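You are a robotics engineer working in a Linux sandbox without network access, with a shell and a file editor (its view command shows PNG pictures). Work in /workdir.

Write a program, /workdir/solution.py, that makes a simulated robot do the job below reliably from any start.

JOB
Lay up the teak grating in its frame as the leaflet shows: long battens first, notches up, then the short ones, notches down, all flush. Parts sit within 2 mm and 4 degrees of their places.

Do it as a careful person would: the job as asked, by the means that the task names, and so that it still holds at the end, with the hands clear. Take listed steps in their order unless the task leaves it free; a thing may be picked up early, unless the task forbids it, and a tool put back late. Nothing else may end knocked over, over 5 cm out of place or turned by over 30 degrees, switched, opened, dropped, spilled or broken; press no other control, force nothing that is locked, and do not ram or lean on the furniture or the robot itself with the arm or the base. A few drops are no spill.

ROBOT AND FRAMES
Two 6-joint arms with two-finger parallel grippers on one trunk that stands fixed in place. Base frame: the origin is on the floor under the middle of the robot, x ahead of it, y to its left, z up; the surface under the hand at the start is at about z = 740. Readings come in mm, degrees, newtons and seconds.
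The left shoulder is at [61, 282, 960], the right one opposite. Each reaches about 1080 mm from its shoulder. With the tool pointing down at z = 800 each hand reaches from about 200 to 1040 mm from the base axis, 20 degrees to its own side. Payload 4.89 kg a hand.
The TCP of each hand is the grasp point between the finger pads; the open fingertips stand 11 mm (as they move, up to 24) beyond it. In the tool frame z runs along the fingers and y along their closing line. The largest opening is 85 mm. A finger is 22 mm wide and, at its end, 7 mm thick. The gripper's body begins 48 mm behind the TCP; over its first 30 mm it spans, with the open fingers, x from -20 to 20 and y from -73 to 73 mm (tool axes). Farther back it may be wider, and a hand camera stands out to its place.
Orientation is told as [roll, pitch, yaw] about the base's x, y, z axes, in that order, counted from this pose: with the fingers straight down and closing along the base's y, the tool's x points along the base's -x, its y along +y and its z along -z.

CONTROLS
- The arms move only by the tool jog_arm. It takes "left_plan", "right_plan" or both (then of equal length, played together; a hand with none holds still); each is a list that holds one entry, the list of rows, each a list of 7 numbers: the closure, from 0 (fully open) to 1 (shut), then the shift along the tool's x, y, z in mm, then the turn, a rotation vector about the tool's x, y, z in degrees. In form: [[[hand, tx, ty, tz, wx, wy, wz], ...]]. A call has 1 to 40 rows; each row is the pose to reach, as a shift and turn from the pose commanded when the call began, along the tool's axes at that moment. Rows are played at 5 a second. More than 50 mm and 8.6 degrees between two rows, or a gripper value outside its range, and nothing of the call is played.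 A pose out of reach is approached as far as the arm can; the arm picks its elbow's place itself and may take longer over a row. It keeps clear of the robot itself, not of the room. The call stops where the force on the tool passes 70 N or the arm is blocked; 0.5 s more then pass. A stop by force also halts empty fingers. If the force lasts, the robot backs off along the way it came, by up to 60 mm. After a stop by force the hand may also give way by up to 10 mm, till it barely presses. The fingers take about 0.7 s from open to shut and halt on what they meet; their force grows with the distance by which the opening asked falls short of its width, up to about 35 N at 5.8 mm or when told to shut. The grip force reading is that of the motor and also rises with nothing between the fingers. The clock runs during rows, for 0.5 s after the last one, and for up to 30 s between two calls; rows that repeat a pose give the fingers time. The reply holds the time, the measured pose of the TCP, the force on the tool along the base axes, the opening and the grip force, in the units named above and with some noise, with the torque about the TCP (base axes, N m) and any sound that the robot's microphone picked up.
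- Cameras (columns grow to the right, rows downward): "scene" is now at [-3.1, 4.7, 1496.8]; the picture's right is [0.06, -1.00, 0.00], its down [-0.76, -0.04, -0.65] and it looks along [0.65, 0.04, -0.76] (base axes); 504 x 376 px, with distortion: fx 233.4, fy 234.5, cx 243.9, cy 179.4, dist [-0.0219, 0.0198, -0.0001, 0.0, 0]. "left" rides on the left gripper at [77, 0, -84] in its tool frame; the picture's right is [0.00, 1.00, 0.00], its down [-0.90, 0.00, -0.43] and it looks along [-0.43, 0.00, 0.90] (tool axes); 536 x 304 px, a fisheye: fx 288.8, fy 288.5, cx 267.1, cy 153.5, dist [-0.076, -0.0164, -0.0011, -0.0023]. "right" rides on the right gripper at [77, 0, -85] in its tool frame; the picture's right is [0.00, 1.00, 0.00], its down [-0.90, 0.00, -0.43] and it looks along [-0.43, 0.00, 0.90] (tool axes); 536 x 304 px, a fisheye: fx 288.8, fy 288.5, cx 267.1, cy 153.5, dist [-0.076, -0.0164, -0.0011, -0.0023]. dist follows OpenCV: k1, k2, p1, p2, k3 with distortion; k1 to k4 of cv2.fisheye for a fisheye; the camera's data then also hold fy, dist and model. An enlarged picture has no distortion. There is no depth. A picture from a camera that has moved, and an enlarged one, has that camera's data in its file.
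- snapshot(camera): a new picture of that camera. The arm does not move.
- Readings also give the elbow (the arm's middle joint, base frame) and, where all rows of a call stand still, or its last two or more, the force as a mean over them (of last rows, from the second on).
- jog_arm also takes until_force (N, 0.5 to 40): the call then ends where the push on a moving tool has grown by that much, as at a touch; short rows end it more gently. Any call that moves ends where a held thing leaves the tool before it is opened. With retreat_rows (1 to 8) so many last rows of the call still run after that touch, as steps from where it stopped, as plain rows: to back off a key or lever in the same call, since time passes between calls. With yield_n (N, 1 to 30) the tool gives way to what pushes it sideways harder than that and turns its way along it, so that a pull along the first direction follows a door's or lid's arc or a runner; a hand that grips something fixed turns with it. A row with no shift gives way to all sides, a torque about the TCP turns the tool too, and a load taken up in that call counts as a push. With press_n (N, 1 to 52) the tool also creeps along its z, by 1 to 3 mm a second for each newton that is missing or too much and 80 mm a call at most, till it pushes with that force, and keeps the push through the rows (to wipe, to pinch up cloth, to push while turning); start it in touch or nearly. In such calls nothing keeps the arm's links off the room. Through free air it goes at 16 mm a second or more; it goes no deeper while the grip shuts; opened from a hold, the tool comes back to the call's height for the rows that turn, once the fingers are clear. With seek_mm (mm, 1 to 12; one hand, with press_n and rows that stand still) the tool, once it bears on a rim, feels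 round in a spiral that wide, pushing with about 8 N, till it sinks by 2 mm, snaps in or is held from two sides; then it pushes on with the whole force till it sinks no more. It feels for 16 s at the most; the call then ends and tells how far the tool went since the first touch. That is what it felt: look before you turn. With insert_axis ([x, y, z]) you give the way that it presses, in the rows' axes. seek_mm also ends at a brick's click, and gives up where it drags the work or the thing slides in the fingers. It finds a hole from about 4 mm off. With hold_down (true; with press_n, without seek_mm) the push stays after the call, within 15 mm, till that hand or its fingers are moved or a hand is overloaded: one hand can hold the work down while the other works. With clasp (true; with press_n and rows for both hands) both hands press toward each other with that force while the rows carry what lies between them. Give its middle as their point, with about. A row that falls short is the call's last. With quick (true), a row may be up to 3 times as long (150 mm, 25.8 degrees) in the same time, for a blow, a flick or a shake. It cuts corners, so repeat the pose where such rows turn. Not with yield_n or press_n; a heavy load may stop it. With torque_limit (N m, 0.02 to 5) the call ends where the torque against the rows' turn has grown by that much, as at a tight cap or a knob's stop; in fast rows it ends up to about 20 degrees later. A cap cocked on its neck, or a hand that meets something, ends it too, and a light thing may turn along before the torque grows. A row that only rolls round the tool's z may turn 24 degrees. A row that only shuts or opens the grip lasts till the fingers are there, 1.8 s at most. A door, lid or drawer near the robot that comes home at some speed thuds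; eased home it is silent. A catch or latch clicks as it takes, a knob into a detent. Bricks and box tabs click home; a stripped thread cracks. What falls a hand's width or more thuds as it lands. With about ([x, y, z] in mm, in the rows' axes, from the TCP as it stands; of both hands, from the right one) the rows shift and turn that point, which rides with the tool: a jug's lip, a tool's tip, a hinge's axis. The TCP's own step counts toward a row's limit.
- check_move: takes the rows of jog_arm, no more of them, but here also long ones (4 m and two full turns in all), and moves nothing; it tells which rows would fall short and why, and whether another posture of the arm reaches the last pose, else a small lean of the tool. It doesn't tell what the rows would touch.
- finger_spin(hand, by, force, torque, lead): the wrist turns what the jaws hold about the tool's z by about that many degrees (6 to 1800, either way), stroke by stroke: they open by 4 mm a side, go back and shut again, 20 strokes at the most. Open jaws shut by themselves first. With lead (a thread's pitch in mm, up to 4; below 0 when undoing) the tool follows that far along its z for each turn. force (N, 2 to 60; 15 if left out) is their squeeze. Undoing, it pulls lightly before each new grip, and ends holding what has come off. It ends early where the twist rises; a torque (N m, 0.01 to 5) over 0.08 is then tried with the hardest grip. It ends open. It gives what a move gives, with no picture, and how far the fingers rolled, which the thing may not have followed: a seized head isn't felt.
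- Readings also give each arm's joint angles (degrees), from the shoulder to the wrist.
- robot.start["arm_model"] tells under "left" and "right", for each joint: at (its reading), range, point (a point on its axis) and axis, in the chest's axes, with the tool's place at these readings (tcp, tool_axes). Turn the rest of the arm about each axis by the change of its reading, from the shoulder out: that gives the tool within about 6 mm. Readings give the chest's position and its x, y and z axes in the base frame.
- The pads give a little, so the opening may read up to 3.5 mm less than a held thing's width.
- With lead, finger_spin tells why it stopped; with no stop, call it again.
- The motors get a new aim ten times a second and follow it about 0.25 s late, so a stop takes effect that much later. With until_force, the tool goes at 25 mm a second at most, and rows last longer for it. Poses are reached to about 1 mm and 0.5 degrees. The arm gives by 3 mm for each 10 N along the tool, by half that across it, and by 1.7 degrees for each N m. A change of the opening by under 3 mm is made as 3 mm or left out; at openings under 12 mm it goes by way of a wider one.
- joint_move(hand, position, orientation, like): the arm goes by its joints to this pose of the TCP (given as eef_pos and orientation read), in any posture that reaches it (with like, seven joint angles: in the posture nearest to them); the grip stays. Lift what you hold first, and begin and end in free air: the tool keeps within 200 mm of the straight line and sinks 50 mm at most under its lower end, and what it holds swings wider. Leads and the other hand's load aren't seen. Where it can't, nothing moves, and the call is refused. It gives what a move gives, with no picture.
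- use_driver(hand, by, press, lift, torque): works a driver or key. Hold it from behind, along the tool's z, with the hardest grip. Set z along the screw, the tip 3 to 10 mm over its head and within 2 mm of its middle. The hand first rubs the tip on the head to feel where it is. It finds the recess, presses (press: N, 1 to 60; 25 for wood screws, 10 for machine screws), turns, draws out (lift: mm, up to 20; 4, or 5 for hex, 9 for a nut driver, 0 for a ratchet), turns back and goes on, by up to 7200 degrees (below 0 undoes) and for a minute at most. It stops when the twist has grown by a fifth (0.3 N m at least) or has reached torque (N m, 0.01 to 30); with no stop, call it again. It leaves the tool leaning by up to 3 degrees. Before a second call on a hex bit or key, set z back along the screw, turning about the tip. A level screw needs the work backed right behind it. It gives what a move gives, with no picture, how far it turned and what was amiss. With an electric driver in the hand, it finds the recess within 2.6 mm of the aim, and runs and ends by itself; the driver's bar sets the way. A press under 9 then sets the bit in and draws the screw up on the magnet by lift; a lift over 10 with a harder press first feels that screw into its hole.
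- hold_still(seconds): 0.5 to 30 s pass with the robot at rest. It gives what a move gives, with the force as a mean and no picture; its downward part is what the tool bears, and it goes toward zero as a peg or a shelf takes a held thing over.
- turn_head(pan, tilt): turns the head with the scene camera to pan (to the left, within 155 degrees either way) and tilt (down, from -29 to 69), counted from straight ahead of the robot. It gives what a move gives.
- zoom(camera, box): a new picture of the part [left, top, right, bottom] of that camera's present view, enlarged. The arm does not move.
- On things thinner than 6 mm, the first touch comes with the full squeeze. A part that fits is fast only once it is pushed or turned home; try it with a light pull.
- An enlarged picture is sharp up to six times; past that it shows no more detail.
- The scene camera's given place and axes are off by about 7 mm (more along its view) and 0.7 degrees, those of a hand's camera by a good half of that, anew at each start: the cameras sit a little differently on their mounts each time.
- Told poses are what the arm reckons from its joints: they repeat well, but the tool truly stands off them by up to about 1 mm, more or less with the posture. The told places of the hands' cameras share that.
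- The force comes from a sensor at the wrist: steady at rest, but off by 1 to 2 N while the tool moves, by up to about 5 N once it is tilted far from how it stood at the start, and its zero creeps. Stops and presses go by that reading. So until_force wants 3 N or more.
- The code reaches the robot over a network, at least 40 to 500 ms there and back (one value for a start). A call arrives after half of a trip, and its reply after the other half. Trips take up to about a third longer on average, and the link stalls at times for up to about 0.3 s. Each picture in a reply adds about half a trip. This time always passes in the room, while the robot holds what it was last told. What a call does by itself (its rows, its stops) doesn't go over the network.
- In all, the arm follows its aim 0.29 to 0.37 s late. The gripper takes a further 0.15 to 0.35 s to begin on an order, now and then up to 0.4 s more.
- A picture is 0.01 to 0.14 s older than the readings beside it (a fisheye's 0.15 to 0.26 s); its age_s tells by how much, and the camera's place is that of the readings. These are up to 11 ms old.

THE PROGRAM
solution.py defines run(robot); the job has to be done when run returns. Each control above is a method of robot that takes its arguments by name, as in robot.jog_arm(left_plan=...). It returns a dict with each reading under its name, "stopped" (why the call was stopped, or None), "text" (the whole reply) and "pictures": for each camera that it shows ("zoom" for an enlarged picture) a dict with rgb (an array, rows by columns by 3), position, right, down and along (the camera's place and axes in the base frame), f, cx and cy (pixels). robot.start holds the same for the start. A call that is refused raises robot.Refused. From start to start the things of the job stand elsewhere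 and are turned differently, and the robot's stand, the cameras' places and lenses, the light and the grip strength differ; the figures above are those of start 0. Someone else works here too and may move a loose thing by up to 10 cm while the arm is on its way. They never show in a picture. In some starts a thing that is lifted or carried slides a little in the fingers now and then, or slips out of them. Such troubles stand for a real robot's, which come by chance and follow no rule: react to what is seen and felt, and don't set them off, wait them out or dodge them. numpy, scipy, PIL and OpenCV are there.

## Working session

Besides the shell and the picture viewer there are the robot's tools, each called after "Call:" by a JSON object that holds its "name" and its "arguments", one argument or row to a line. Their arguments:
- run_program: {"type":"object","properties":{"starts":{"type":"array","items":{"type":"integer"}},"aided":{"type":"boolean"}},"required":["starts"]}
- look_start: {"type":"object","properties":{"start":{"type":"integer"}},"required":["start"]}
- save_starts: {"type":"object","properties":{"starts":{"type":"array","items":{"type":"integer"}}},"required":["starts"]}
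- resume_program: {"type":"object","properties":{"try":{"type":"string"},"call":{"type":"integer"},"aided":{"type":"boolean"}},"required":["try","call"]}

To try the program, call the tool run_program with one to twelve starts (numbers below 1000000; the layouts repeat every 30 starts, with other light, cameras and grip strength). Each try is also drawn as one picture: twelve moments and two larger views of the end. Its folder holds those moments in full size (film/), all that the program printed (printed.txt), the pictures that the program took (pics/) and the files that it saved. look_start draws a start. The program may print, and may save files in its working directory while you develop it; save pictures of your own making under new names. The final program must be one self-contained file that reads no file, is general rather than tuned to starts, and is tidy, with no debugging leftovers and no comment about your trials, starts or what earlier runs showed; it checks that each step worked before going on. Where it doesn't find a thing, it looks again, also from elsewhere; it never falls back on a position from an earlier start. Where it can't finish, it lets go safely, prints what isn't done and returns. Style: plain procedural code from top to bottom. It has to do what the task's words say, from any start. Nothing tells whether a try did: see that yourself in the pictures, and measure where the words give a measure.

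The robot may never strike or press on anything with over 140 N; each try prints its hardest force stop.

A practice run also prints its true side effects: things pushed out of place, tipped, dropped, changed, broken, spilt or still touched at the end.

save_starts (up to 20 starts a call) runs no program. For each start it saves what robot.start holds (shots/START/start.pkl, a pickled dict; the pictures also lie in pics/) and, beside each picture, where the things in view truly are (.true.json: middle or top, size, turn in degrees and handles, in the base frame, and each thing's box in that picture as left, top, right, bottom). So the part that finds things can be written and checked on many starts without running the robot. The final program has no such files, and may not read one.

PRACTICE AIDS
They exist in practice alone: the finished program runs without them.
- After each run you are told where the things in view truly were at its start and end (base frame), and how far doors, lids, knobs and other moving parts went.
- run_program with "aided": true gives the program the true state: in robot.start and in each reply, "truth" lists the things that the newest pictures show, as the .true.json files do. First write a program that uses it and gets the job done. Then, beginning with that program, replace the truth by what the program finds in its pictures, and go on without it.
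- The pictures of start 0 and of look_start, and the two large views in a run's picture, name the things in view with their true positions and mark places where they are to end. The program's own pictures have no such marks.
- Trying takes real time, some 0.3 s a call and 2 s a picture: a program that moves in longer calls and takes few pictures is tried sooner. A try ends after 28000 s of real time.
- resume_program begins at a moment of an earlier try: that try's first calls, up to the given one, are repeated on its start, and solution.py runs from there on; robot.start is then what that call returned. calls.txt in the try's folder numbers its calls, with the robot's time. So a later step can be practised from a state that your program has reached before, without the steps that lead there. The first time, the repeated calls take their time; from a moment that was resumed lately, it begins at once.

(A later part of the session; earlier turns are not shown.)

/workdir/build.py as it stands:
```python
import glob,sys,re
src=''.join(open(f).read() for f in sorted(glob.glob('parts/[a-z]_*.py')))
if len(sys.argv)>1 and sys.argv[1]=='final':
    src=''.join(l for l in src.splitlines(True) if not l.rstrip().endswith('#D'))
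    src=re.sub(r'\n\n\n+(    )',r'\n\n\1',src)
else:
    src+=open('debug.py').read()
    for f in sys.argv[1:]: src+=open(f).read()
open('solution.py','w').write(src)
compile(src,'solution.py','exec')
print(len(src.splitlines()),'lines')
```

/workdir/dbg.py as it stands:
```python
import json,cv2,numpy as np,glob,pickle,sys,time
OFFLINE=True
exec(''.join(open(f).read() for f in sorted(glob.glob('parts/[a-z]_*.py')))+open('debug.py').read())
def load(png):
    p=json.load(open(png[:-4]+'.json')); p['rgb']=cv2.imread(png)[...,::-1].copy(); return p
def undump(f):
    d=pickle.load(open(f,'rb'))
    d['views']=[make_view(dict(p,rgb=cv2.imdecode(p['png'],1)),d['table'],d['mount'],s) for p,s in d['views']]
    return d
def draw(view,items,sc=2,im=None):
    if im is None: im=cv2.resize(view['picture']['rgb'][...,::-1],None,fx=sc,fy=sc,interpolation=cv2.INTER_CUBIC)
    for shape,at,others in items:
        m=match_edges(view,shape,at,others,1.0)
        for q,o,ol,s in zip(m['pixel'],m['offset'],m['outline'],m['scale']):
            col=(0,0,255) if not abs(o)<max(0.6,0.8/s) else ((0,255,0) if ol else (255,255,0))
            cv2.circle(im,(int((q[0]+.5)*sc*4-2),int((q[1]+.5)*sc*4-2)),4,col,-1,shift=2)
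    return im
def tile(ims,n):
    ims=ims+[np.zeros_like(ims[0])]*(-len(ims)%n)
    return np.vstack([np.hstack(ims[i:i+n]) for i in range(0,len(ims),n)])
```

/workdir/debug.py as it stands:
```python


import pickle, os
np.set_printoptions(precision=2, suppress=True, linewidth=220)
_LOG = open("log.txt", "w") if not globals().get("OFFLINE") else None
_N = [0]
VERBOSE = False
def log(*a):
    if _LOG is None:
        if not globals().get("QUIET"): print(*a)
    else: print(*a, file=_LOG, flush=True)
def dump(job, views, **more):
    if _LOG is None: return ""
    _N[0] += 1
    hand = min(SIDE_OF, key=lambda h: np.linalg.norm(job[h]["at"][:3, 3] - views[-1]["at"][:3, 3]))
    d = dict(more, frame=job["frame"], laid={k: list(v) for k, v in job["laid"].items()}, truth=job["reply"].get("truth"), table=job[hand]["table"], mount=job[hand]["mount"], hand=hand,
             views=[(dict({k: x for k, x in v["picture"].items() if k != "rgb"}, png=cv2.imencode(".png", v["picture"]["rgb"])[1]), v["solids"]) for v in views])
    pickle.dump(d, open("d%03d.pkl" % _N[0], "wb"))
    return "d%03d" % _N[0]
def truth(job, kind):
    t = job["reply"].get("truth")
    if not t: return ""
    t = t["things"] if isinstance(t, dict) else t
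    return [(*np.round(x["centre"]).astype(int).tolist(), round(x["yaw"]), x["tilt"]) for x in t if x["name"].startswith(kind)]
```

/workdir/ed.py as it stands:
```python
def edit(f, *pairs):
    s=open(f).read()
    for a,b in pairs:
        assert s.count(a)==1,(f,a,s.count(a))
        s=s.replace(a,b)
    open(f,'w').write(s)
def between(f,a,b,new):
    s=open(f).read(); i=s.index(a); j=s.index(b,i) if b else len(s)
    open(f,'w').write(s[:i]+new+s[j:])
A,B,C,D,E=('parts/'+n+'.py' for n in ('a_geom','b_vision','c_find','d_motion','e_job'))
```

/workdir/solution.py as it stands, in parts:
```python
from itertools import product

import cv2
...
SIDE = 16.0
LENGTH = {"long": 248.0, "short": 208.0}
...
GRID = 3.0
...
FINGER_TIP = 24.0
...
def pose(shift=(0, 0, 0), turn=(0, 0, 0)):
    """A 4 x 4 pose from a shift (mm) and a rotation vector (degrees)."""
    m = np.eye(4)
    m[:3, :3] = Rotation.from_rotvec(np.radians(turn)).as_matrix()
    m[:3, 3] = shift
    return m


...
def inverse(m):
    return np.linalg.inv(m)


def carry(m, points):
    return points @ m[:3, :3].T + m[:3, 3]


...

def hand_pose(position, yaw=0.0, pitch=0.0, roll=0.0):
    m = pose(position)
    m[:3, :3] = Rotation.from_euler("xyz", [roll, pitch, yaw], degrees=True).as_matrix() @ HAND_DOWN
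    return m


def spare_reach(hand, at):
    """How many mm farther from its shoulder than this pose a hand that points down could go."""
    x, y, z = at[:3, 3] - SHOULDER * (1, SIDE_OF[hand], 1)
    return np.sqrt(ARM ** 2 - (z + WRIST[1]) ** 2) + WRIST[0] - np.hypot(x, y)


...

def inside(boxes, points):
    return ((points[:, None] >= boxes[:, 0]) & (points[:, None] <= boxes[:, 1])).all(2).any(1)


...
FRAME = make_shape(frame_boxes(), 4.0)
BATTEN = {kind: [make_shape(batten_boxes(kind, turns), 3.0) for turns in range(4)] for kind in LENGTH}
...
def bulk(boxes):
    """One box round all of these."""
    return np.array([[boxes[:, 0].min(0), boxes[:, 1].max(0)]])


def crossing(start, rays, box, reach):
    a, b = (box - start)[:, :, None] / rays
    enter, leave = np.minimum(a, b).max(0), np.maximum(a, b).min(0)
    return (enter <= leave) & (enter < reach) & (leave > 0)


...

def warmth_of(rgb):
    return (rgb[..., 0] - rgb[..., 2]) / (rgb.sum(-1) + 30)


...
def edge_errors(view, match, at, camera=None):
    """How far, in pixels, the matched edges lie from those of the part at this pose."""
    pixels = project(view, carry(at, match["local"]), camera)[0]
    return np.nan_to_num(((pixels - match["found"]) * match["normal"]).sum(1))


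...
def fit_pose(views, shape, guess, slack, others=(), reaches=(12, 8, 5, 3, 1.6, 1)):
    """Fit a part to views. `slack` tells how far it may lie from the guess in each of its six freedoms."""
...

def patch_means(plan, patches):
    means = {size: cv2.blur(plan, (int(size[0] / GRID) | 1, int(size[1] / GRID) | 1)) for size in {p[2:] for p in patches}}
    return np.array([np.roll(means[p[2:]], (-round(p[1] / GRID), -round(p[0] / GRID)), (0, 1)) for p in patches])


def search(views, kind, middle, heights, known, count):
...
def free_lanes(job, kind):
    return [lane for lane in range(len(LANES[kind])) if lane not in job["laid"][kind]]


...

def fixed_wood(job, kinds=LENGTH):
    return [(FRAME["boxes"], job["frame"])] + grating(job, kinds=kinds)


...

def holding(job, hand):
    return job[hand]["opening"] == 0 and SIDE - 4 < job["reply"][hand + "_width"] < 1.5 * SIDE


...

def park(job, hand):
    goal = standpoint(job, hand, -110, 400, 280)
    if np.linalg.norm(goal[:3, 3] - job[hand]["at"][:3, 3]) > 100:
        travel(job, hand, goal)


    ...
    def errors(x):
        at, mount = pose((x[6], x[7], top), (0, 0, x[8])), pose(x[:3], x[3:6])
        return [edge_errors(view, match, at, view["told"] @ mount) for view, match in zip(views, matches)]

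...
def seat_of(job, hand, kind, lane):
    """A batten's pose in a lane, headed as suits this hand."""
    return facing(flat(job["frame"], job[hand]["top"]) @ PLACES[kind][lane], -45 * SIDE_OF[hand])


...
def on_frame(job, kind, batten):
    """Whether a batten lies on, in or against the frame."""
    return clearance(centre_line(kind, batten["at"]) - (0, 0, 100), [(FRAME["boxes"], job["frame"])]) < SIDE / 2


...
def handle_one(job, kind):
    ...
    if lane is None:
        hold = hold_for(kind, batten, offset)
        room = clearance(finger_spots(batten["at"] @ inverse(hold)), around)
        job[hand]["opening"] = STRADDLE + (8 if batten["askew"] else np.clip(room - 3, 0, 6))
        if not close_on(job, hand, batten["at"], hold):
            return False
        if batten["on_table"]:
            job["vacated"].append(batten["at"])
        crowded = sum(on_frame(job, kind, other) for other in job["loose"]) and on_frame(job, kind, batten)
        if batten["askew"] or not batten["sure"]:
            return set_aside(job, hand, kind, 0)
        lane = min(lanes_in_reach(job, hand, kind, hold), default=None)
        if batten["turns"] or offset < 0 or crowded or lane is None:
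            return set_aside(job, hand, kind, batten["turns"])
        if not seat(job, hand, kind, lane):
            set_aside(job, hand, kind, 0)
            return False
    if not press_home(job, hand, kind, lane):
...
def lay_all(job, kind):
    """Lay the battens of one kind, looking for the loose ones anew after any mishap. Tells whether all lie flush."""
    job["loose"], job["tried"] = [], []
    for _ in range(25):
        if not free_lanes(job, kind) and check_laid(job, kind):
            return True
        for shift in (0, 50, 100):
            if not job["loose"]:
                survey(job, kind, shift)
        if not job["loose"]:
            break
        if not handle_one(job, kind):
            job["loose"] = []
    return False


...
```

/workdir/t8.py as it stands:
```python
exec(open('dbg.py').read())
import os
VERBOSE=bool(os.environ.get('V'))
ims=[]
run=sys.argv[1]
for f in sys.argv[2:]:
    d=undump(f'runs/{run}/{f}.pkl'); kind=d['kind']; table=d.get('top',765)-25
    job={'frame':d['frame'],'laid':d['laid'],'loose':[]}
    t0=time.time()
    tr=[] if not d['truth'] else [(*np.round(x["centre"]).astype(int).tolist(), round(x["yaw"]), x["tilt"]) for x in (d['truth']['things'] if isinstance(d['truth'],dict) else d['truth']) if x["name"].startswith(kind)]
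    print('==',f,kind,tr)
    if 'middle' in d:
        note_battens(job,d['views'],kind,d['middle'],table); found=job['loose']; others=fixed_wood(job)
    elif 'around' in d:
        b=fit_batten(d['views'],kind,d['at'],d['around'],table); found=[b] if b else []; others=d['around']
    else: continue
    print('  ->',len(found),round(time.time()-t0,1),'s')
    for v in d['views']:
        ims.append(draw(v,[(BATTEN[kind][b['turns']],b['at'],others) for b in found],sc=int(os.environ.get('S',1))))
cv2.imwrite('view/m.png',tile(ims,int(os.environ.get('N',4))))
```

```bash
cd /workdir && python build.py final && awk 'length>120{print FILENAME":"FNR": "length": "$0}' solution.py; grep -nE "log\(|dump\(|VERBOSE|show\(|truth|#D|pickle|open\(" solution.py; python -m pyflakes solution.py 2>&1 | head; python - <<'EOF'
import ast,re
src=open('/workdir/solution.py').read(); t=ast.parse(src)
names=[n.name for n in t.body if isinstance(n,ast.FunctionDef)]+[x.id for n in t.body if isinstance(n,ast.Assign) for x in n.targets if isinstance(x,ast.Name)]
print('unused',[n for n in names if len(re.findall(r'\b'+n+r'\b',src))<2])
for f in ast.walk(t):
    if isinstance(f,ast.FunctionDef):
        st={n.id for n in ast.walk(f) if isinstance(n,ast.Name) and isinstance(n.ctx,ast.Store)}|{a.arg for a in f.args.args}
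        ld={n.id for n in ast.walk(f) if isinstance(n,ast.Name) and isinstance(n.ctx,ast.Load)}
        if st-ld-{'_'}: print(f.name,st-ld)
print([n.name for n in t.body if isinstance(n,ast.FunctionDef) and not ast.get_docstring(n)])
EOF
```

```text
1132 lines
solution.py:300: 122:     index = np.flatnonzero(seen & (fronts.max(1) > 0) & (np.hypot(*fronts.T) > 0.35) & ~(crease & (fronts.min(1) < 0.15)))
solution.py:369: 124:         errors = np.hstack([[edge_errors(view, match, at) for at in tries] for view, match in zip(views, matches)]) / spread
solution.py:441: 123:     means = {size: cv2.blur(plan, (int(size[0] / GRID) | 1, int(size[1] / GRID) | 1)) for size in {p[2:] for p in patches}}
solution.py:500: 128:     if line[:, 2].min() < table + 3 or max(inside(boxes, carry(inverse(m), line + (0, 0, 2))).sum() for boxes, m in others) > 1:
solution.py:518: 126:         rough = fit_pose(views, BATTEN[kind][0], guess @ pose(turn=(wedged, 0, 0)), (8, 6, 6, 5, 3, 3), others, (12, 8, 5, 3))
solution.py:530: 129:             return {"at": at, "turns": fit["turns"], "askew": abs(roll) > 12, "sure": fit["edges"] > 0.55 and fit["cross"] > 0.4}
solution.py:536: 125:     return fixed_wood(job) + [(bulk(BATTEN[kind][0]["boxes"]), other["at"]) for other in job["loose"] if other is not batten]
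solution.py:739: 125:     return [lane for lane in free_lanes(job, kind) if spare_reach(hand, seat_of(job, hand, kind, lane) @ inverse(hold)) > 20]
solution.py:801: 121:     known = around + [(bulk(BATTEN[kind][0]["boxes"]) * (1, 1.6, 1), batten["at"]), (bulk(FRAME["boxes"]), job["frame"])]
solution.py:998: 125:     choices = [(presser, [seat_of(job, presser, kind, lane) @ hand_pose((x, 0, SIDE / 2 + FINGER_TIP)) for x in (end, -end)])
404:    light = np.log(softened(view["picture"], 0.8)[..., 0] + 20)
python3.13: No module named pyflakes
unused ['run']
['inverse', 'carry', 'heading', 'wrap', 'raised', 'hand_pose', 'inside', 'crossing', 'centre_line', 'softened', 'warmth_of', 'sample', 'patch_means', 'free_lanes', 'fixed_wood', 'told_pose', 'angles_of', 'grip', 'holding', 'park', 'table_height', 'lay_grating', 'run']
```

```bash
cd /workdir && cat > /tmp/e.py <<'EOF'
exec(open('ed.py').read())
edit(A,
('''from itertools import product
''','''"""Lay up the teak grating: the long battens with the notches up, then the short ones with the notches down.

The frame and the battens are found by fitting their edges to pictures. Each batten is looked at closely, taken,
seen again in the fingers over its lane, felt into its pockets and pressed flush. After any mishap the loose battens
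are looked for anew. Lengths are in mm, angles in degrees, and poses are 4 x 4 matrices in the base frame.
"""
from itertools import product
'''),
('''def inside(boxes, points):
''','''def inside(boxes, points):
    """Which of these points lie in any of the boxes."""
'''),
('''def carry(m, points):
''','''def carry(m, points):
    """Points of a part, with the part at this pose."""
'''),
('''def hand_pose(position, yaw=0.0, pitch=0.0, roll=0.0):
''','''def hand_pose(position, yaw=0.0, pitch=0.0, roll=0.0):
    """A tool's pose from its position and its orientation as the robot tells it."""
'''),
('''def crossing(start, rays, box, reach):
''','''def crossing(start, rays, box, reach):
    """Which rays meet a box within `reach` times their length."""
'''),
)
edit(B,
('''    index = np.flatnonzero(seen & (fronts.max(1) > 0) & (np.hypot(*fronts.T) > 0.35) & ~(crease & (fronts.min(1) < 0.15)))
''','''    grazed = (np.hypot(*fronts.T) <= 0.35) | (crease & (fronts.min(1) < 0.15))
    index = np.flatnonzero(seen & (fronts.max(1) > 0) & ~grazed)
'''),
('''        errors = np.hstack([[edge_errors(view, match, at) for at in tries] for view, match in zip(views, matches)]) / spread
        slope, error = (errors[1:] - errors[0]).T / 0.01, errors[0]
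''','''        errors = np.hstack([[edge_errors(view, match, at) for at in tries] for view, match in zip(views, matches)])
        slope, error = ((errors[1:] - errors[0]) / spread).T / 0.01, errors[0] / spread
'''),
('''def warmth_of(rgb):
''','''def warmth_of(rgb):
    """How much redder than blue colours are."""
'''),
)
edit(C,
('''def patch_means(plan, patches):
    means = {size: cv2.blur(plan, (int(size[0] / GRID) | 1, int(size[1] / GRID) | 1)) for size in {p[2:] for p in patches}}
''','''def patch_means(plan, patches):
    """For each patch, its mean over a plan with the part's middle at every cell."""
    sizes = {p[2:] for p in patches}
    means = {size: cv2.blur(plan, (int(size[0] / GRID) | 1, int(size[1] / GRID) | 1)) for size in sizes}
'''),
('''    if line[:, 2].min() < table + 3 or max(inside(boxes, carry(inverse(m), line + (0, 0, 2))).sum() for boxes, m in others) > 1:
''','''    buried = max(inside(boxes, carry(inverse(m), line + (0, 0, 2))).sum() for boxes, m in others)
    if line[:, 2].min() < table + 3 or buried > 1:
'''),
('''        rough = fit_pose(views, BATTEN[kind][0], guess @ pose(turn=(wedged, 0, 0)), (8, 6, 6, 5, 3, 3), others, (12, 8, 5, 3))
''','''        rolled = guess @ pose(turn=(wedged, 0, 0))
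        rough = fit_pose(views, BATTEN[kind][0], rolled, (8, 6, 6, 5, 3, 3), others, (12, 8, 5, 3))
'''),
('''            return {"at": at, "turns": fit["turns"], "askew": abs(roll) > 12, "sure": fit["edges"] > 0.55 and fit["cross"] > 0.4}
''','''            sure = fit["edges"] > 0.55 and fit["cross"] > 0.4
            return {"at": at, "turns": fit["turns"], "askew": abs(roll) > 12, "sure": sure}
'''),
('''    return fixed_wood(job) + [(bulk(BATTEN[kind][0]["boxes"]), other["at"]) for other in job["loose"] if other is not batten]
''','''    bar = bulk(BATTEN[kind][0]["boxes"])
    return fixed_wood(job) + [(bar, other["at"]) for other in job["loose"] if other is not batten]
'''),
('''def fixed_wood(job, kinds=LENGTH):
''','''def fixed_wood(job, kinds=LENGTH):
    """The frame and the laid battens of these kinds, as solids."""
'''),
)
edit(D,
('''def holding(job, hand):
''','''def holding(job, hand):
    """Whether a hand is shut on something as wide as a batten."""
'''),
('''def park(job, hand):
''','''def park(job, hand):
    """Take an empty hand out of the other's way."""
'''),
)
edit(E,
('''    return [lane for lane in free_lanes(job, kind) if spare_reach(hand, seat_of(job, hand, kind, lane) @ inverse(hold)) > 20]
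''','''    return [lane for lane in free_lanes(job, kind)
            if spare_reach(hand, seat_of(job, hand, kind, lane) @ inverse(hold)) > 20]
'''),
('''    known = around + [(bulk(BATTEN[kind][0]["boxes"]) * (1, 1.6, 1), batten["at"]), (bulk(FRAME["boxes"]), job["frame"])]
''','''    itself = bulk(BATTEN[kind][0]["boxes"]) * (1, 1.6, 1), batten["at"]
    known = around + [itself, (bulk(FRAME["boxes"]), job["frame"])]
'''),
('''    choices = [(presser, [seat_of(job, presser, kind, lane) @ hand_pose((x, 0, SIDE / 2 + FINGER_TIP)) for x in (end, -end)])
''','''    touch = SIDE / 2 + FINGER_TIP
    choices = [(presser, [seat_of(job, presser, kind, lane) @ hand_pose((x, 0, touch)) for x in (end, -end)])
'''),
('''    for _ in range(25):''','''    for _ in range(40):'''),
('''        crowded = sum(on_frame(job, kind, other) for other in job["loose"]) and on_frame(job, kind, batten)
''','''        crowded = on_frame(job, kind, batten) and any(on_frame(job, kind, other) for other in job["loose"])
'''),
)
EOF
python /tmp/e.py && python build.py final && awk 'length>120{print FILENAME":"FNR": "length": "$0}' solution.py; sed -n '725,1150p' solution.py
```

```text
1156 lines


def table_height(job, hand):
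    return job[hand]["top"] - FRAME_HEIGHT - MAT


def survey(job, kind, shift=0):
    """Find the loose battens of this kind, on the other side of the frame too if some are missing."""
    job["loose"] = []
    for hand in (HAND_FOR[kind], OTHER[HAND_FOR[kind]]):
        if unfound(job, kind) > 0:
            views = overview(job, hand, shift)
            middle = standpoint(job, hand, 0, 210, 0)[:3, 3]
            note_battens(job, views, kind, middle, table_height(job, hand))


# ---------------------------------------------------------------- taking a batten

def hold_at(offset, depth):
    """A batten's pose in the tool's axes, held this far from its middle toward the camera, and this deep."""
    return inverse(hand_pose((-offset, 0, SIDE / 2 - depth + FINGER_TIP)))


def hold_for(kind, batten, offset):
    """The hold for a batten as it lies. One that stands on an edge is taken below its widest part."""
    return hold_at(offset, max(DEPTH.values()) if batten["askew"] else DEPTH[kind])


def seat_of(job, hand, kind, lane):
    """A batten's pose in a lane, headed as suits this hand."""
    return facing(flat(job["frame"], job[hand]["top"]) @ PLACES[kind][lane], -45 * SIDE_OF[hand])


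def lanes_in_reach(job, hand, kind, hold):
    """The free lanes in which this hand can lay a batten that it holds so."""
    return [lane for lane in free_lanes(job, kind)
            if spare_reach(hand, seat_of(job, hand, kind, lane) @ inverse(hold)) > 20]


def finger_spots(tool):
    """Points where the tips of the open fingers come down."""
    return carry(tool, np.array([(x, side * (STRADDLE / 2 + y), FINGER_TIP)
                                 for x in (-11, 0, 11) for y in (1, 4, 8) for side in (-1, 1)]))


def on_frame(job, kind, batten):
    """Whether a batten lies on, in or against the frame."""
    return clearance(centre_line(kind, batten["at"]) - (0, 0, 100), [(FRAME["boxes"], job["frame"])]) < SIDE / 2


def can_right(hand, turns):
    """Whether a batten rolled by so many quarter turns gets nearer to upright when this hand passes it on."""
    return turns != 0 and (turns - SIDE_OF[hand]) % 4 != 2


def choose_grasp(job, kind):
    """The best grasp of a loose batten, as (batten, hand, its pose headed away from the camera, offset).

    Battens that lie on the frame or on others come first, then the nearest, so that little is carried over others.
    """
    options = []
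    for batten in job["loose"]:
        around, line = solids_round(job, kind, batten), centre_line(kind, batten["at"])
        away = (batten["at"] - job["frame"])[:3, 3]
        tries = [spot for spot in job["tried"] if np.hypot(*(line[:, :2] - spot).T).min() < 12]
        order = (np.hypot(*away[:2]) / 12 - 2 * away[2] + 5 * len(tries) ** 2
                 + (-70 if on_frame(job, kind, batten) else 80 * (not batten["sure"])))
        for hand, sign, (rank, offset) in product(SIDE_OF, (1, -1), enumerate(OFFSETS[kind])):
            at, turns = batten["at"] @ pose(turn=(0, 0, 90 - 90 * sign)), sign * batten["turns"] % 4
            if SIDE_OF[hand] * away[1] < -130 or abs(heading(at)) > 125:
                continue
            hold = hold_for(kind, batten, offset)
            tool = at @ inverse(hold)
            room = clearance(finger_spots(tool), around)
            wrong_way = turns != 0 and not can_right(hand, turns) and not batten["askew"]
            cost = (order + 8 * rank + 5 * max(0, 5 - room) + 50 * (room < 1) + 30 * wrong_way
                    + 12 * sum(np.hypot(*(tool[:2, 3] - spot)) < 12 for spot in tries)
                    + 100 * (spare_reach(hand, tool) < 10) + 40 * (not lanes_in_reach(job, hand, kind, hold))
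                    + abs(heading(at) + 30 * SIDE_OF[hand]) / 40 + 5 * (hand != HAND_FOR[kind]))
            options.append((cost, batten, hand, at, offset))
    return min(options, key=lambda option: option[0])[1:]


def inspect(job, hand, kind, at, hold, around):
    """Look at a batten from the side and from just above its grasp. Gives it, or None if it can't be taken there."""
    park(job, OTHER[hand])
    job[hand]["opening"] = STRADDLE
    views = []
    for aside, height in ((np.copysign(80, at[1, 0]), 85), (0, 45)):
        travel(job, hand, raised(flat(at, at[2, 3]) @ pose((0, aside, 0)) @ inverse(hold), height))
        views.append(look(job, hand))
    batten = fit_batten(views, kind, at, around, table_height(job, hand))
    if batten is None:
        return None
    lying = flat(batten["at"], table_height(job, hand) + SIDE / 2)
    batten["on_table"] = np.abs(centre_line(kind, batten["at"]) - centre_line(kind, lying)).max() < 3
    if batten["on_table"]:
        batten["at"] = lying
    itself = bulk(BATTEN[kind][0]["boxes"]) * (1, 1.6, 1), batten["at"]
    known = around + [itself, (bulk(FRAME["boxes"]), job["frame"])]
    in_the_way = (wood_at(views[-1], finger_spots(batten["at"] @ inverse(hold)), known) > 0.5).sum()
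    return batten if in_the_way < 3 else None


def close_on(job, hand, at, hold):
    """Come down round a batten with care and grip it. Tells whether it is between the fingers."""
    arm, tool = job[hand], at @ inverse(hold)
    opening, arm["hold"] = arm["opening"], hold
    move(job, hand, tool @ pose((0, 0, -22)))
    move(job, hand, tool, step=5, until_force=8)
    if (inverse(arm["at"]) @ tool)[2, 3] < 4:
        grip(job, hand, 0.0)
        if holding(job, hand):
            return True
    let_go(job, hand, opening)
    return False


def let_go(job, hand, opening=STRADDLE):
    """Stop pushing, open the fingers and draw them back."""
    arm = job[hand]
    move(job, hand, arm["at"])
    grip(job, hand, opening)
    move(job, hand, arm["aim"] @ pose((0, 0, -50)), step=20)


# ---------------------------------------------------------------- carrying a batten

def bring(job, hand, goal):
    """Carry the held batten low over the table to above a pose, turning it about its middle clear of the back."""
    arm = job[hand]
    height = arm["top"] + SIDE / 2 + 20
    start, goal = flat(arm["aim"] @ arm["hold"], height), flat(goal, height)
    ways = [start, goal]
    if abs(heading(goal) - heading(start)) > 30:
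        back = min(start[0, 3], goal[0, 3], job["frame"][0, 3])
        turns = np.linspace(heading(start), heading(goal), 7)
        sides = np.linspace(start[1, 3], goal[1, 3], 7)
        ways[1:1] = [pose((back, side, height), (0, 0, turn)) for side, turn in zip(sides, turns)]
    ways = [way @ inverse(arm["hold"]) for way in ways]
    return (holding(job, hand) and move(job, hand, ways[0], step=15) and move(job, hand, *ways[1:], step=32)
            and holding(job, hand))


def hand_over(job, giver, kind):
    """Pass the held batten to the other hand, each leaning to its own side, which rolls it by a quarter turn."""
    taker, given = OTHER[giver], job[giver]["hold"]
    level = pose(job["frame"][:3, 3] + (-20, 0, 50))
    leaning = {hand: level @ pose(turn=(-45 * SIDE_OF[hand], 0, 0)) for hand in SIDE_OF}
    if not (bring(job, giver, level) and move(job, giver, level @ inverse(given), leaning[giver] @ inverse(given))):
        return False
    taken = hold_at(np.copysign(OFFSETS[kind][0], given[0, 3]), max(DEPTH.values()))
    job[taker]["opening"] = 2 * SIDE
    travel(job, taker, leaning[taker] @ inverse(taken) @ pose((0, 0, -100)))
    passed = close_on(job, taker, leaning[taker], taken)
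    if passed:
        let_go(job, giver, 2 * SIDE)
    free, busy = (giver, taker) if passed else (taker, giver)
    park(job, free)
    move(job, busy, level @ inverse(job[busy]["hold"]))
    return passed


def put_down(job, hand, rest):
    """Lower the held batten at this pose till it rests, and let go. Gives where it lies, or None if it was lost."""
    arm, rest = job[hand], facing(rest, -45 * SIDE_OF[hand])
    if bring(job, hand, rest):
        move(job, hand, flat(rest, table_height(job, hand)) @ inverse(arm["hold"]), step=4, until_force=5)
    at = arm["at"] @ arm["hold"] if holding(job, hand) else None
    let_go(job, hand, 2 * SIDE)
    return at


def rest_on_frame(job):
    """A pose on top of the frame, between two lanes, that both hands reach."""
    rests = [job["frame"] @ pose((x, 0, SIDE / 2), (0, 0, 90)) for x in (20, -20, 60, -60)]
    return max(rests, key=lambda at: min(30, *(spare_reach(hand, at) for hand in SIDE_OF)))


def rest_on_table(job, hand, kind):
    """The nearest pose on this hand's side from which a batten was taken and that is clear; else one on the frame."""
    around = solids_round(job, kind)
    free = [at for at in job["vacated"]
            if SIDE_OF[hand] * (at - job["frame"])[1, 3] > 0 and clearance(centre_line(kind, at), around) > SIDE + 6]
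    return min(free, key=lambda at: np.linalg.norm((at - job["frame"])[:2, 3]), default=rest_on_frame(job))


def set_aside(job, hand, kind, turns):
    """Put down a batten that can't be laid as it is held, rolled toward upright if need be. Tells if that worked."""
    if can_right(hand, turns) and hand_over(job, hand, kind):
        hand, turns = OTHER[hand], (turns - SIDE_OF[hand]) % 4
    crowded = any(on_frame(job, kind, other) for other in job["loose"])
    for_both = turns or not lanes_in_reach(job, hand, kind, job[hand]["hold"])
    at = put_down(job, hand, rest_on_frame(job) if for_both and not crowded else rest_on_table(job, hand, kind))
    if at is not None:
        job["loose"].append({"at": flat(at, at[2, 3]), "turns": turns, "askew": False, "sure": True})
    return at is not None


# ---------------------------------------------------------------- laying a batten

def lane_holding(job, hand, kind, batten):
    """The free lane in which this batten already lies, the right way up and nearly flush; or None."""
    for lane in free_lanes(job, kind):
        seat = seat_of(job, hand, kind, lane)
        gap = centre_line(kind, inverse(seat) @ facing(batten["at"], heading(seat))) - centre_line(kind, np.eye(4))
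        if batten["turns"] == 0 and not batten["askew"] and np.abs(gap).max() < 4.5:
            return lane
    return None


def sight(job, hand, kind):
    """See in one picture how the batten sits in the fingers and where the frame is. Gives both fits."""
    arm, views, shape = job[hand], [look(job, hand)], BATTEN[kind][0]
    job["frame"] = flat(job["frame"], arm["top"])
    fits = [fit_pose(views, shape, arm["at"] @ pose((slid, 0, 0), (0, droop, 0)) @ arm["hold"],
                     (5, 1, 2, 0.5, 2, 1.5), fixed_wood(job), (10, 5, 2, 1.6, 1) if slid == 0 else (3, 2, 1.6, 1))
            for slid, droop in product((0, 2, -2, 5, -5), (0, 2, -2, 4, -4, 6))]
    batten = max(fits, key=lambda fit: min(fit["edges"], 0.85) + min(fit["cross"], 0.8))
    frame = fit_pose(views, FRAME, job["frame"], (3, 3, 1, 0.3, 0.3, 1),
                     grating(job) + [(shape["boxes"], batten["at"])], (5, 3, 1.6, 1))
    return batten, frame


def insert(job, hand, kind, goal, sway):
    """Feel the far end into its pocket, then the near end, and push the batten down. Gives its height over its seat."""
    arm = job[hand]

    def tool(near, far, along=0.0, across=0.0):
        tilt = np.degrees((near - far) / LENGTH[kind])
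        return goal @ pose((along, across, (near + far) / 2), (0, tilt, 0)) @ inverse(arm["hold"])

    def height():
        return arm["at"][2, 3] - tool(0, 0)[2, 3]

    def leverage():
        return goal[:3, 1] @ job["reply"][hand + "_wrist_torque"]

    def load():
        return job["reply"][hand + "_wrist_force"][2]

    if not move(job, hand, tool(35, 35, -SHOWN), tool(35, 35, -2), tool(28, 26, -2), tool(24, 21, -2)):
        return height()
    unloaded = leverage()
    for far, width, rows in ((13, 2.0 * sway, 19), (11, 3.5 * sway, 31)):
        sweep = [tool(21, far - 2 * share, -2, width * np.sin(2 * np.pi * share)) for share in np.linspace(0, 1, rows)]
        if not play(job, hand, sweep[:1] + sweep + [tool(21, far - 2, -0.5)] * 2) or load() > 10:
            return height()
        if leverage() > unloaded - 0.17:
            break
    for near, radius in ((17, 0.8 * sway), (15, 1.2 * sway)):
        circle = [tool(near - 3 * min(1, share + 0.5), 11, radius * np.cos(2 * np.pi * share),
                       radius * np.sin(2 * np.pi * share)) for share in np.linspace(0, 1, 13)[1:]]
        if not play(job, hand, circle + [tool(near - 5, 11)] * 3):
            return height()
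        if load() < 2:
            break
    press(job, hand, 9)
    for radius in (0.8 * sway, 1.3 * sway):
        if height() > 1.2 and holding(job, hand):
            middle = raised(tool(0, 0), arm["aim"][2, 3] - tool(0, 0)[2, 3])
            circle = [middle @ pose((radius * np.sin(a), radius * np.cos(a), 0)) for a in np.linspace(0, 2 * np.pi, 11)]
            play(job, hand, circle + [middle], press_n=14)
    return height()


def seat(job, hand, kind, lane):
    """Carry the held batten to a lane, feel it in and let go. Tells whether it went in."""
    arm = job[hand]
    for sway in (1.0, 1.0, 1.4, 1.8):
        over = seat_of(job, hand, kind, lane) @ pose((-SHOWN, 0, 24))
        if not (bring(job, hand, over) and move(job, hand, over @ inverse(arm["hold"]), step=5, until_force=6)):
            return False
        batten, frame = sight(job, hand, kind)
        if frame["edges"] < 0.55:
            if not bring(job, hand, pose((-40, 330 * SIDE_OF[hand], 0)) @ over):
                return False
            find_frame(job, OTHER[hand])
            park(job, OTHER[hand])
            continue
        if batten["edges"] < 0.55 or batten["cross"] < 0.3:
            return False
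        arm["hold"], job["frame"] = inverse(arm["at"]) @ batten["at"], flat(frame["at"], arm["top"])
        height = insert(job, hand, kind, facing(frame["at"] @ PLACES[kind][lane], heading(over)), sway)
        # The fingers beside a short batten may come to rest on the long ones before it is all the way down.
        depth = SIDE / 2 + FINGER_TIP - inverse(arm["hold"])[2, 3]
        if holding(job, hand) and height < 2 + (depth if kind == "short" else 0):
            let_go(job, hand)
            return True
        if height > SIDE + 2:
            break
    return False


def press_home(job, hand, kind, lane):
    """Press on both ends of a batten in its lane with the fingertips. Tells whether both lie flush with the frame."""
    touch = SIDE / 2 + FINGER_TIP
    choices = [(presser, [seat_of(job, presser, kind, lane) @ hand_pose((x, 0, touch)) for x in (end, -end)])
               for end in LENGTH[kind] / 2 - np.array([24, 64]) for presser in (hand, OTHER[hand])]
    hand, spots = max(choices, key=lambda choice: min(10, *(spare_reach(choice[0], spot) for spot in choice[1])))
    park(job, OTHER[hand])
    arm = job[hand]
    arm["opening"] = 0.0
    for force in (18, 30):
        heights = []
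        for spot in spots:
            travel(job, hand, raised(spot, 19))
            press(job, hand, force)
            heights.append(arm["at"][2, 3] - spot[2, 3])
        move(job, hand, raised(arm["aim"], 50))
        if -2.5 < min(heights) and max(heights) < 1.3:
            return True
    return False


def handle_one(job, kind):
    """Take a loose batten, and lay it or put it where it can be taken better. Tells whether that went as meant."""
    loose, hand, at, offset = choose_grasp(job, kind)
    job["loose"] = [other for other in job["loose"] if other is not loose]
    around, hold = solids_round(job, kind), hold_for(kind, loose, offset)
    job["tried"].append((at @ inverse(hold))[:2, 3])
    batten = inspect(job, hand, kind, at, hold, around)
    if batten is None:
        return False
    lane = lane_holding(job, hand, kind, batten)
    if lane is None:
        hold = hold_for(kind, batten, offset)
        room = clearance(finger_spots(batten["at"] @ inverse(hold)), around)
        job[hand]["opening"] = STRADDLE + (8 if batten["askew"] else np.clip(room - 3, 0, 6))
        if not close_on(job, hand, batten["at"], hold):
            return False
        if batten["on_table"]:
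            job["vacated"].append(batten["at"])
        crowded = on_frame(job, kind, batten) and any(on_frame(job, kind, other) for other in job["loose"])
        if batten["askew"] or not batten["sure"]:
            return set_aside(job, hand, kind, 0)
        lane = min(lanes_in_reach(job, hand, kind, hold), default=None)
        if batten["turns"] or offset < 0 or crowded or lane is None:
            return set_aside(job, hand, kind, batten["turns"])
        if not seat(job, hand, kind, lane):
            set_aside(job, hand, kind, 0)
            return False
    if not press_home(job, hand, kind, lane):
        return False
    job["laid"][kind].append(lane)
    return True


def check_laid(job, kind):
    """Look at the grating from above, and free the lanes in which the dark mat shows. Tells whether all are filled."""
    hand = HAND_FOR[kind]
    park(job, OTHER[hand])
    find_frame(job, hand)
    view = look(job, hand)

    def light(at, spots):
        return np.median(sample(view["rgb"], project(view, carry(at, np.array(spots)))[0])[:, 0])

    rail = light(job["frame"], [(side * (FRAME_HALF[0] - 7), y, 0) for side in (-1, 1) for y in LANES["long"]])
    between_notches = [(x, 0, SIDE / 2) for x in np.convolve(NOTCHES[kind], (0.5, 0.5), "valid")]
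    job["laid"][kind] = [lane for lane in job["laid"][kind]
                         if light(job["frame"] @ PLACES[kind][lane], between_notches) > 0.65 * rail]
    return not free_lanes(job, kind)


# ---------------------------------------------------------------- the job

def prepare(job):
    """Find the frame and get both hands' measures on it."""
    if not spot_frame(job):
        return False
    for hand in ("right", "left"):
        park(job, OTHER[hand])
        if not any(find_frame(job, hand) and calibrate(job, hand) for _ in range(3)):
            return False
    return True


def lay_all(job, kind):
    """Lay the battens of one kind, looking for the loose ones anew after any mishap. Tells whether all lie flush."""
    job["loose"], job["tried"] = [], []
    for _ in range(40):
        if not free_lanes(job, kind) and check_laid(job, kind):
            return True
        for shift in (0, 50, 100):
            if not job["loose"]:
                survey(job, kind, shift)
        if not job["loose"]:
            break
        if not handle_one(job, kind):
            job["loose"] = []
    return False


def lay_grating(job):
    if not prepare(job):
        print("The frame wasn't found.")
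    elif lay_all(job, "long"):
        lay_all(job, "short")


def clear_hands(job):
    """Put down what is still held, and take both hands away from the work."""
    for hand in SIDE_OF:
        if holding(job, hand):
            put_down(job, hand, rest_on_frame(job))
        park(job, hand)


def start_job(robot):
    """All that is known during the job. Till the frame is seen, its place is taken to be under the hands."""
    top = TABLE + MAT + FRAME_HEIGHT
    x, y, _ = np.mean([robot.start[hand + "_eef_pos"] for hand in SIDE_OF], 0)
    job = {"robot": robot, "reply": robot.start, "frame": pose((x, y, top), (0, 0, -45)),
           "laid": {"long": [], "short": []}, "loose": [], "tried": [], "vacated": []}
    for hand in SIDE_OF:
        at = told_pose(robot.start, hand)
        job[hand] = {"aim": at, "at": at, "opening": STRADDLE, "mount": np.eye(4), "top": top,
                     "table": table_colour(robot.start["pictures"][hand])}
    return job


def run(robot):
    job = start_job(robot)
    for stage in (lay_grating, clear_hands):
        try:
```

```bash
cd /workdir && cp solution.py final_v3.py && python - <<'EOF'
import importlib.util
s=importlib.util.spec_from_file_location('s','/workdir/solution.py'); m=importlib.util.module_from_spec(s); s.loader.exec_module(m); print('imports ok')
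EOF
python t8.py 019_start106 d019 | tail -2
```

```text
imports ok
      fit [536.48 231.22 773.18] [  0.4    0.37 167.64] turns 0 edges 0.83 cross 0.81 True
  -> 1 1.3 s
```

Call:
{"name": "run_program", "arguments": {
  "starts": [120,124,126,129,131,133,135,137]
}}

```text
start 120: the program ran to its end; ended at 511 s after 262 calls; force stops 0; side effects: none; picture: runs/022_start120/film.png
truly, at the start (base frame, mm): grating frame middle [655.0, 100.0, 754.0], turned -90.0 degrees; long batten middle [499.0, 426.0, 748.0], turned -101.0 degrees; long batten middle [624.0, 402.0, 748.0], turned -100.0 degrees; long batten middle [736.0, 454.0, 748.0], turned -85.0 degrees; long batten middle [787.0, 421.0, 748.0], turned 87.0 degrees; short batten middle [657.0, -97.0, 748.0], turned -6.0 degrees; short batten middle [721.0, -161.0, 748.0], turned 7.0 degrees; short batten middle [678.0, -216.0, 748.0], turned 0.0 degrees; short batten middle [642.0, -303.0, 748.0], turned -146.0 degrees; short batten middle [661.0, -434.0, 748.0], turned 168.0 degrees; leaflet middle [921.0, 400.0, 873.0], turned 90.0 degrees
truly, at the end (base frame, mm): grating frame middle [657.0, 99.0, 754.0], turned -89.0 degrees; long batten middle [637.0, 99.0, 757.0], turned -89.0 degrees; long batten middle [597.0, 98.0, 757.0], turned -89.0 degrees; long batten middle [717.0, 100.0, 757.0], turned -89.0 degrees; long batten middle [677.0, 99.0, 757.0], turned 91.0 degrees; short batten middle [656.0, 179.0, 757.0], turned 1.0 degrees; short batten middle [657.0, 139.0, 757.0], turned 1.0 degrees; short batten middle [657.0, 99.0, 757.0], turned 1.0 degrees; short batten middle [657.0, 59.0, 757.0], turned -179.0 degrees; short batten middle [658.0,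 19.0, 757.0], turned -179.0 degrees

start 124: the program ran to its end; ended at 544 s after 286 calls; force stops 0; side effects: none; picture: runs/022_start124/film.png
truly, at the start (base frame, mm): grating frame middle [511.0, 47.0, 754.0], turned -88.0 degrees; long batten middle [360.0, 355.0, 748.0], turned -75.0 degrees; long batten middle [467.0, 380.0, 748.0], turned -79.0 degrees; long batten middle [537.0, 378.0, 748.0], turned -86.0 degrees; long batten middle [604.0, 359.0, 748.0], turned -79.0 degrees; short batten middle [546.0, -155.0, 748.0], turned -1.0 degrees; short batten middle [543.0, -226.0, 748.0], turned 1.0 degrees; short batten middle [553.0, -262.0, 748.0], turned 2.0 degrees; short batten middle [453.0, -320.0, 748.0], turned -4.0 degrees; short batten middle [598.0, -453.0, 748.0], turned -84.0 degrees; leaflet middle [771.0, 350.0, 873.0], turned 90.0 degrees; leaflet middle [791.0, -264.0, 873.0], turned -88.0 degrees; winch handle middle [925.0, 361.0, 797.0], turned 90.0 degrees; handle rest middle [925.0, 360.0, 754.0], turned 90.0 degrees
truly, at the end (base frame, mm): grating frame middle [471.0, 86.0, 754.0], turned -87.0 degrees; long batten middle [412.0, 83.0, 757.0], turned -87.0 degrees; long batten middle [492.0, 87.0, 757.0], turned -87.0 degrees; long batten middle [532.0, 89.0, 757.0], turned -87.0 degrees; long batten middle [452.0, 85.0, 757.0], turned -87.0 degrees; short batten middle [467.0, 166.0, 757.0], turned 3.0 degrees; short batten middle [469.0, 126.0, 757.0], turned 3.0 degrees; short batten middle [472.0, 86.0, 757.0], turned 3.0 degrees; short batten middle [473.0, 46.0, 757.0], turned 3.0 degrees; short batten middle [476.0, 6.0, 757.0], turned 3.0 degrees

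start 126: the program ran to its end; ended at 574 s after 275 calls; force stops 0; side effects: none; picture: runs/022_start126/film.png
truly, at the start (base frame, mm): grating frame middle [607.0, 29.0, 754.0], turned 93.0 degrees; long batten middle [518.0, 412.0, 748.0], turned 85.0 degrees; long batten middle [584.0, 354.0, 748.0], turned -95.0 degrees; long batten middle [648.0, 390.0, 748.0], turned -94.0 degrees; long batten middle [726.0, 406.0, 748.0], turned -87.0 degrees; short batten middle [549.0, -149.0, 748.0], turned 1.0 degrees; short batten middle [541.0, -207.0, 748.0], turned -4.0 degrees; short batten middle [590.0, -249.0, 748.0], turned 1.0 degrees; short batten middle [605.0, -320.0, 748.0], turned 1.0 degrees; short batten middle [565.0, -448.0, 748.0], turned -108.0 degrees; leaflet middle [871.0, 350.0, 873.0], turned 90.0 degrees; leaflet middle [858.0, -269.0, 873.0], turned -92.0 degrees; winch handle middle [1025.0, 361.0, 797.0], turned 90.0 degrees; handle rest middle [1025.0, 360.0, 754.0], turned 90.0 degrees
truly, at the end (base frame, mm): grating frame middle [609.0, 28.0, 754.0], turned 93.0 degrees; long batten middle [629.0, 29.0, 757.0], turned 93.0 degrees; long batten middle [549.0, 25.0, 757.0], turned -87.0 degrees; long batten middle [589.0, 27.0, 757.0], turned -87.0 degrees; long batten middle [669.0, 32.0, 757.0], turned -87.0 degrees; short batten middle [605.0, 108.0, 757.0], turned 3.0 degrees; short batten middle [607.0, 68.0, 757.0], turned 3.0 degrees; short batten middle [609.0, 28.0, 757.0], turned 3.0 degrees; short batten middle [611.0, -12.0, 757.0], turned 3.0 degrees; short batten middle [613.0, -52.0, 757.0], turned 3.0 degrees; leaflet middle [858.0, -269.0, 873.0], turned -92.0 degrees; leaflet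 middle [871.0, 350.0, 873.0], turned 90.0 degrees

start 129: the program ran to its end; ended at 627 s after 279 calls; force stops 0; side effects: none; picture: runs/022_start129/film.png
truly, at the start (base frame, mm): grating frame middle [505.0, 50.0, 754.0], turned -90.0 degrees; long batten middle [400.0, 448.0, 748.0], turned -111.0 degrees; long batten middle [498.0, 350.0, 748.0], turned -93.0 degrees; long batten middle [561.0, 386.0, 748.0], turned -78.0 degrees; long batten middle [634.0, 408.0, 748.0], turned 96.0 degrees; short batten middle [455.0, -153.0, 748.0], turned 2.0 degrees; short batten middle [513.0, -225.0, 748.0], turned 176.0 degrees; short batten middle [529.0, -268.0, 748.0], turned 3.0 degrees; short batten middle [508.0, -324.0, 748.0], turned -3.0 degrees; short batten middle [467.0, -455.0, 748.0], turned -67.0 degrees; leaflet middle [771.0, 350.0, 873.0], turned 90.0 degrees; leaflet middle [769.0, -313.0, 873.0], turned -92.0 degrees; winch handle middle [925.0, 361.0, 797.0], turned 90.0 degrees; handle rest middle [925.0, 360.0, 754.0], turned 90.0 degrees; bearing spacer middle [930.0, 195.0, 746.0], turned 90.0 degrees
truly, at the end (base frame, mm): grating frame middle [506.0, 49.0, 754.0], turned -90.0 degrees; long batten middle [566.0, 49.0, 757.0], turned -90.0 degrees; long batten middle [446.0, 49.0, 757.0], turned -90.0 degrees; long batten middle [486.0, 49.0, 757.0], turned -90.0 degrees; long batten middle [526.0, 49.0, 757.0], turned 90.0 degrees; short batten middle [507.0, 129.0, 757.0], turned 0.0 degrees; short batten middle [506.0, 89.0, 757.0], turned 180.0 degrees; short batten middle [506.0, 49.0, 757.0], turned 0.0 degrees; short batten middle [506.0, 9.0, 757.0], turned 0.0 degrees; short batten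 middle [505.0, -31.0, 757.0], turned 0.0 degrees; leaflet middle [769.0, -313.0, 873.0], turned -92.0 degrees

start 131: the program ran to its end; ended at 978 s after 522 calls; force stops 0; side effects: none; picture: runs/022_start131/film.png
truly, at the start (base frame, mm): grating frame middle [568.0, 108.0, 754.0], turned 85.0 degrees; long batten middle [531.0, 429.0, 748.0], turned 90.0 degrees; long batten middle [579.0, 418.0, 748.0], turned -96.0 degrees; long batten middle [658.0, 437.0, 748.0], turned -91.0 degrees; long batten middle [732.0, 406.0, 748.0], turned -86.0 degrees; short batten middle [521.0, -120.0, 748.0], turned -176.0 degrees; short batten middle [606.0, -164.0, 748.0], turned -1.0 degrees; short batten middle [638.0, -206.0, 748.0], turned 3.0 degrees; short batten middle [528.0, -271.0, 748.0], turned 5.0 degrees; short batten middle [683.0, -381.0, 748.0], turned -88.0 degrees; leaflet middle [871.0, 400.0, 873.0], turned 90.0 degrees; leaflet middle [884.0, -249.0, 873.0], turned -86.0 degrees
truly, at the end (base frame, mm): grating frame middle [568.0, 108.0, 754.0], turned 85.0 degrees; long batten middle [548.0, 110.0, 757.0], turned 85.0 degrees; long batten middle [509.0, 113.0, 757.0], turned -95.0 degrees; long batten middle [628.0, 103.0, 757.0], turned -95.0 degrees; long batten middle [588.0, 107.0, 757.0], turned -95.0 degrees; short batten middle [562.0, 29.0, 757.0], turned 175.0 degrees; short batten middle [575.0, 188.0, 757.0], turned -5.0 degrees; short batten middle [572.0, 148.0, 757.0], turned -5.0 degrees; short batten middle [568.0, 108.0, 757.0], turned -5.0 degrees; short batten middle [565.0, 68.0, 757.0], turned 175.0 degrees

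start 133: the program ran to its end; ended at 549 s after 272 calls; force stops 0; side effects: none; picture: runs/022_start133/film.png
truly, at the start (base frame, mm): grating frame middle [605.0, 50.0, 754.0], turned -90.0 degrees; long batten middle [504.0, 392.0, 748.0], turned -92.0 degrees; long batten middle [565.0, 388.0, 748.0], turned -91.0 degrees; long batten middle [625.0, 373.0, 748.0], turned -98.0 degrees; long batten middle [733.0, 367.0, 748.0], turned -85.0 degrees; short batten middle [762.0, -112.0, 748.0], turned -93.0 degrees; short batten middle [551.0, -158.0, 748.0], turned 4.0 degrees; short batten middle [648.0, -247.0, 748.0], turned 2.0 degrees; short batten middle [678.0, -348.0, 748.0], turned -6.0 degrees; short batten middle [568.0, -456.0, 748.0], turned -171.0 degrees; leaflet middle [871.0, 350.0, 873.0], turned 90.0 degrees; leaflet middle [902.0, -301.0, 873.0], turned -91.0 degrees; winch handle middle [1025.0, 361.0, 797.0], turned 90.0 degrees; handle rest middle [1025.0, 360.0, 754.0], turned 90.0 degrees
truly, at the end (base frame, mm): grating frame middle [606.0, 51.0, 754.0], turned -90.0 degrees; long batten middle [626.0, 50.0, 757.0], turned -90.0 degrees; long batten middle [666.0, 51.0, 757.0], turned -90.0 degrees; long batten middle [546.0, 50.0, 757.0], turned -90.0 degrees; long batten middle [586.0, 50.0, 757.0], turned -90.0 degrees; short batten middle [605.0, 90.0, 757.0], turned -180.0 degrees; short batten middle [605.0, 130.0, 757.0], turned 0.0 degrees; short batten middle [606.0, 50.0, 757.0], turned 0.0 degrees; short batten middle [606.0, 10.0, 757.0], turned 0.0 degrees; short batten middle [606.0, -30.0, 757.0], turned -180.0 degrees

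start 135: the program ran to its end; ended at 1794 s after 640 calls; force stops 0; side effects: none; picture: runs/022_start135/film.png
truly, at the start (base frame, mm): grating frame middle [705.0, 22.0, 754.0], turned 99.0 degrees; long batten middle [586.0, 397.0, 748.0], turned 70.0 degrees; long batten middle [675.0, 335.0, 748.0], turned -94.0 degrees; long batten middle [752.0, 351.0, 748.0], turned -95.0 degrees; long batten middle [824.0, 329.0, 748.0], turned -101.0 degrees; short batten middle [663.0, -213.0, 748.0], turned 0.0 degrees; short batten middle [744.0, -261.0, 748.0], turned 1.0 degrees; short batten middle [609.0, -320.0, 748.0], turned 8.0 degrees; short batten middle [720.0, -369.0, 748.0], turned 1.0 degrees; short batten middle [777.0, -487.0, 748.0], turned 54.0 degrees; leaflet middle [971.0, 300.0, 873.0], turned 90.0 degrees
truly, at the end (base frame, mm): grating frame middle [706.0, 21.0, 754.0], turned 100.0 degrees; long batten middle [765.0, 31.0, 757.0], turned 100.0 degrees; long batten middle [647.0, 11.0, 757.0], turned -80.0 degrees; long batten middle [726.0, 24.0, 757.0], turned -80.0 degrees; long batten middle [686.0, 18.0, 757.0], turned -80.0 degrees; short batten middle [692.0, 100.0, 757.0], turned 10.0 degrees; short batten middle [699.0, 60.0, 757.0], turned 10.0 degrees; short batten middle [706.0, 21.0, 757.0], turned 10.0 degrees; short batten middle [713.0, -19.0, 757.0], turned 10.0 degrees; short batten middle [720.0, -58.0, 757.0], turned 10.0 degrees

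start 137: the program ran to its end; ended at 565 s after 262 calls; force stops 0; side effects: none; picture: runs/022_start137/film.png
truly, at the start (base frame, mm): grating frame middle [555.0, 100.0, 754.0], turned -90.0 degrees; long batten middle [450.0, 438.0, 748.0], turned -101.0 degrees; long batten middle [542.0, 424.0, 748.0], turned -99.0 degrees; long batten middle [597.0, 459.0, 748.0], turned -92.0 degrees; long batten middle [670.0, 414.0, 748.0], turned -99.0 degrees; short batten middle [570.0, -91.0, 748.0], turned -1.0 degrees; short batten middle [576.0, -163.0, 748.0], turned -4.0 degrees; short batten middle [548.0, -219.0, 748.0], turned 0.0 degrees; short batten middle [481.0, -288.0, 748.0], turned 0.0 degrees; short batten middle [602.0, -396.0, 748.0], turned 49.0 degrees; leaflet middle [821.0, 400.0, 873.0], turned 90.0 degrees; leaflet middle [823.0, -288.0, 873.0], turned -93.0 degrees
truly, at the end (base frame, mm): grating frame middle [555.0, 100.0, 754.0], turned -89.0 degrees; long batten middle [575.0, 101.0, 757.0], turned -89.0 degrees; long batten middle [495.0, 100.0, 757.0], turned -89.0 degrees; long batten middle [615.0, 101.0, 757.0], turned -89.0 degrees; long batten middle [535.0, 100.0, 757.0], turned -89.0 degrees; short batten middle [554.0, 180.0, 757.0], turned 1.0 degrees; short batten middle [554.0, 140.0, 757.0], turned 1.0 degrees; short batten middle [555.0, 100.0, 757.0], turned 1.0 degrees; short batten middle [555.0, 60.0, 757.0], turned 1.0 degrees; short batten middle [556.0, 20.0, 757.0], turned 1.0 degrees; leaflet middle [823.0, -288.0, 873.0], turned -93.0 degrees
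```

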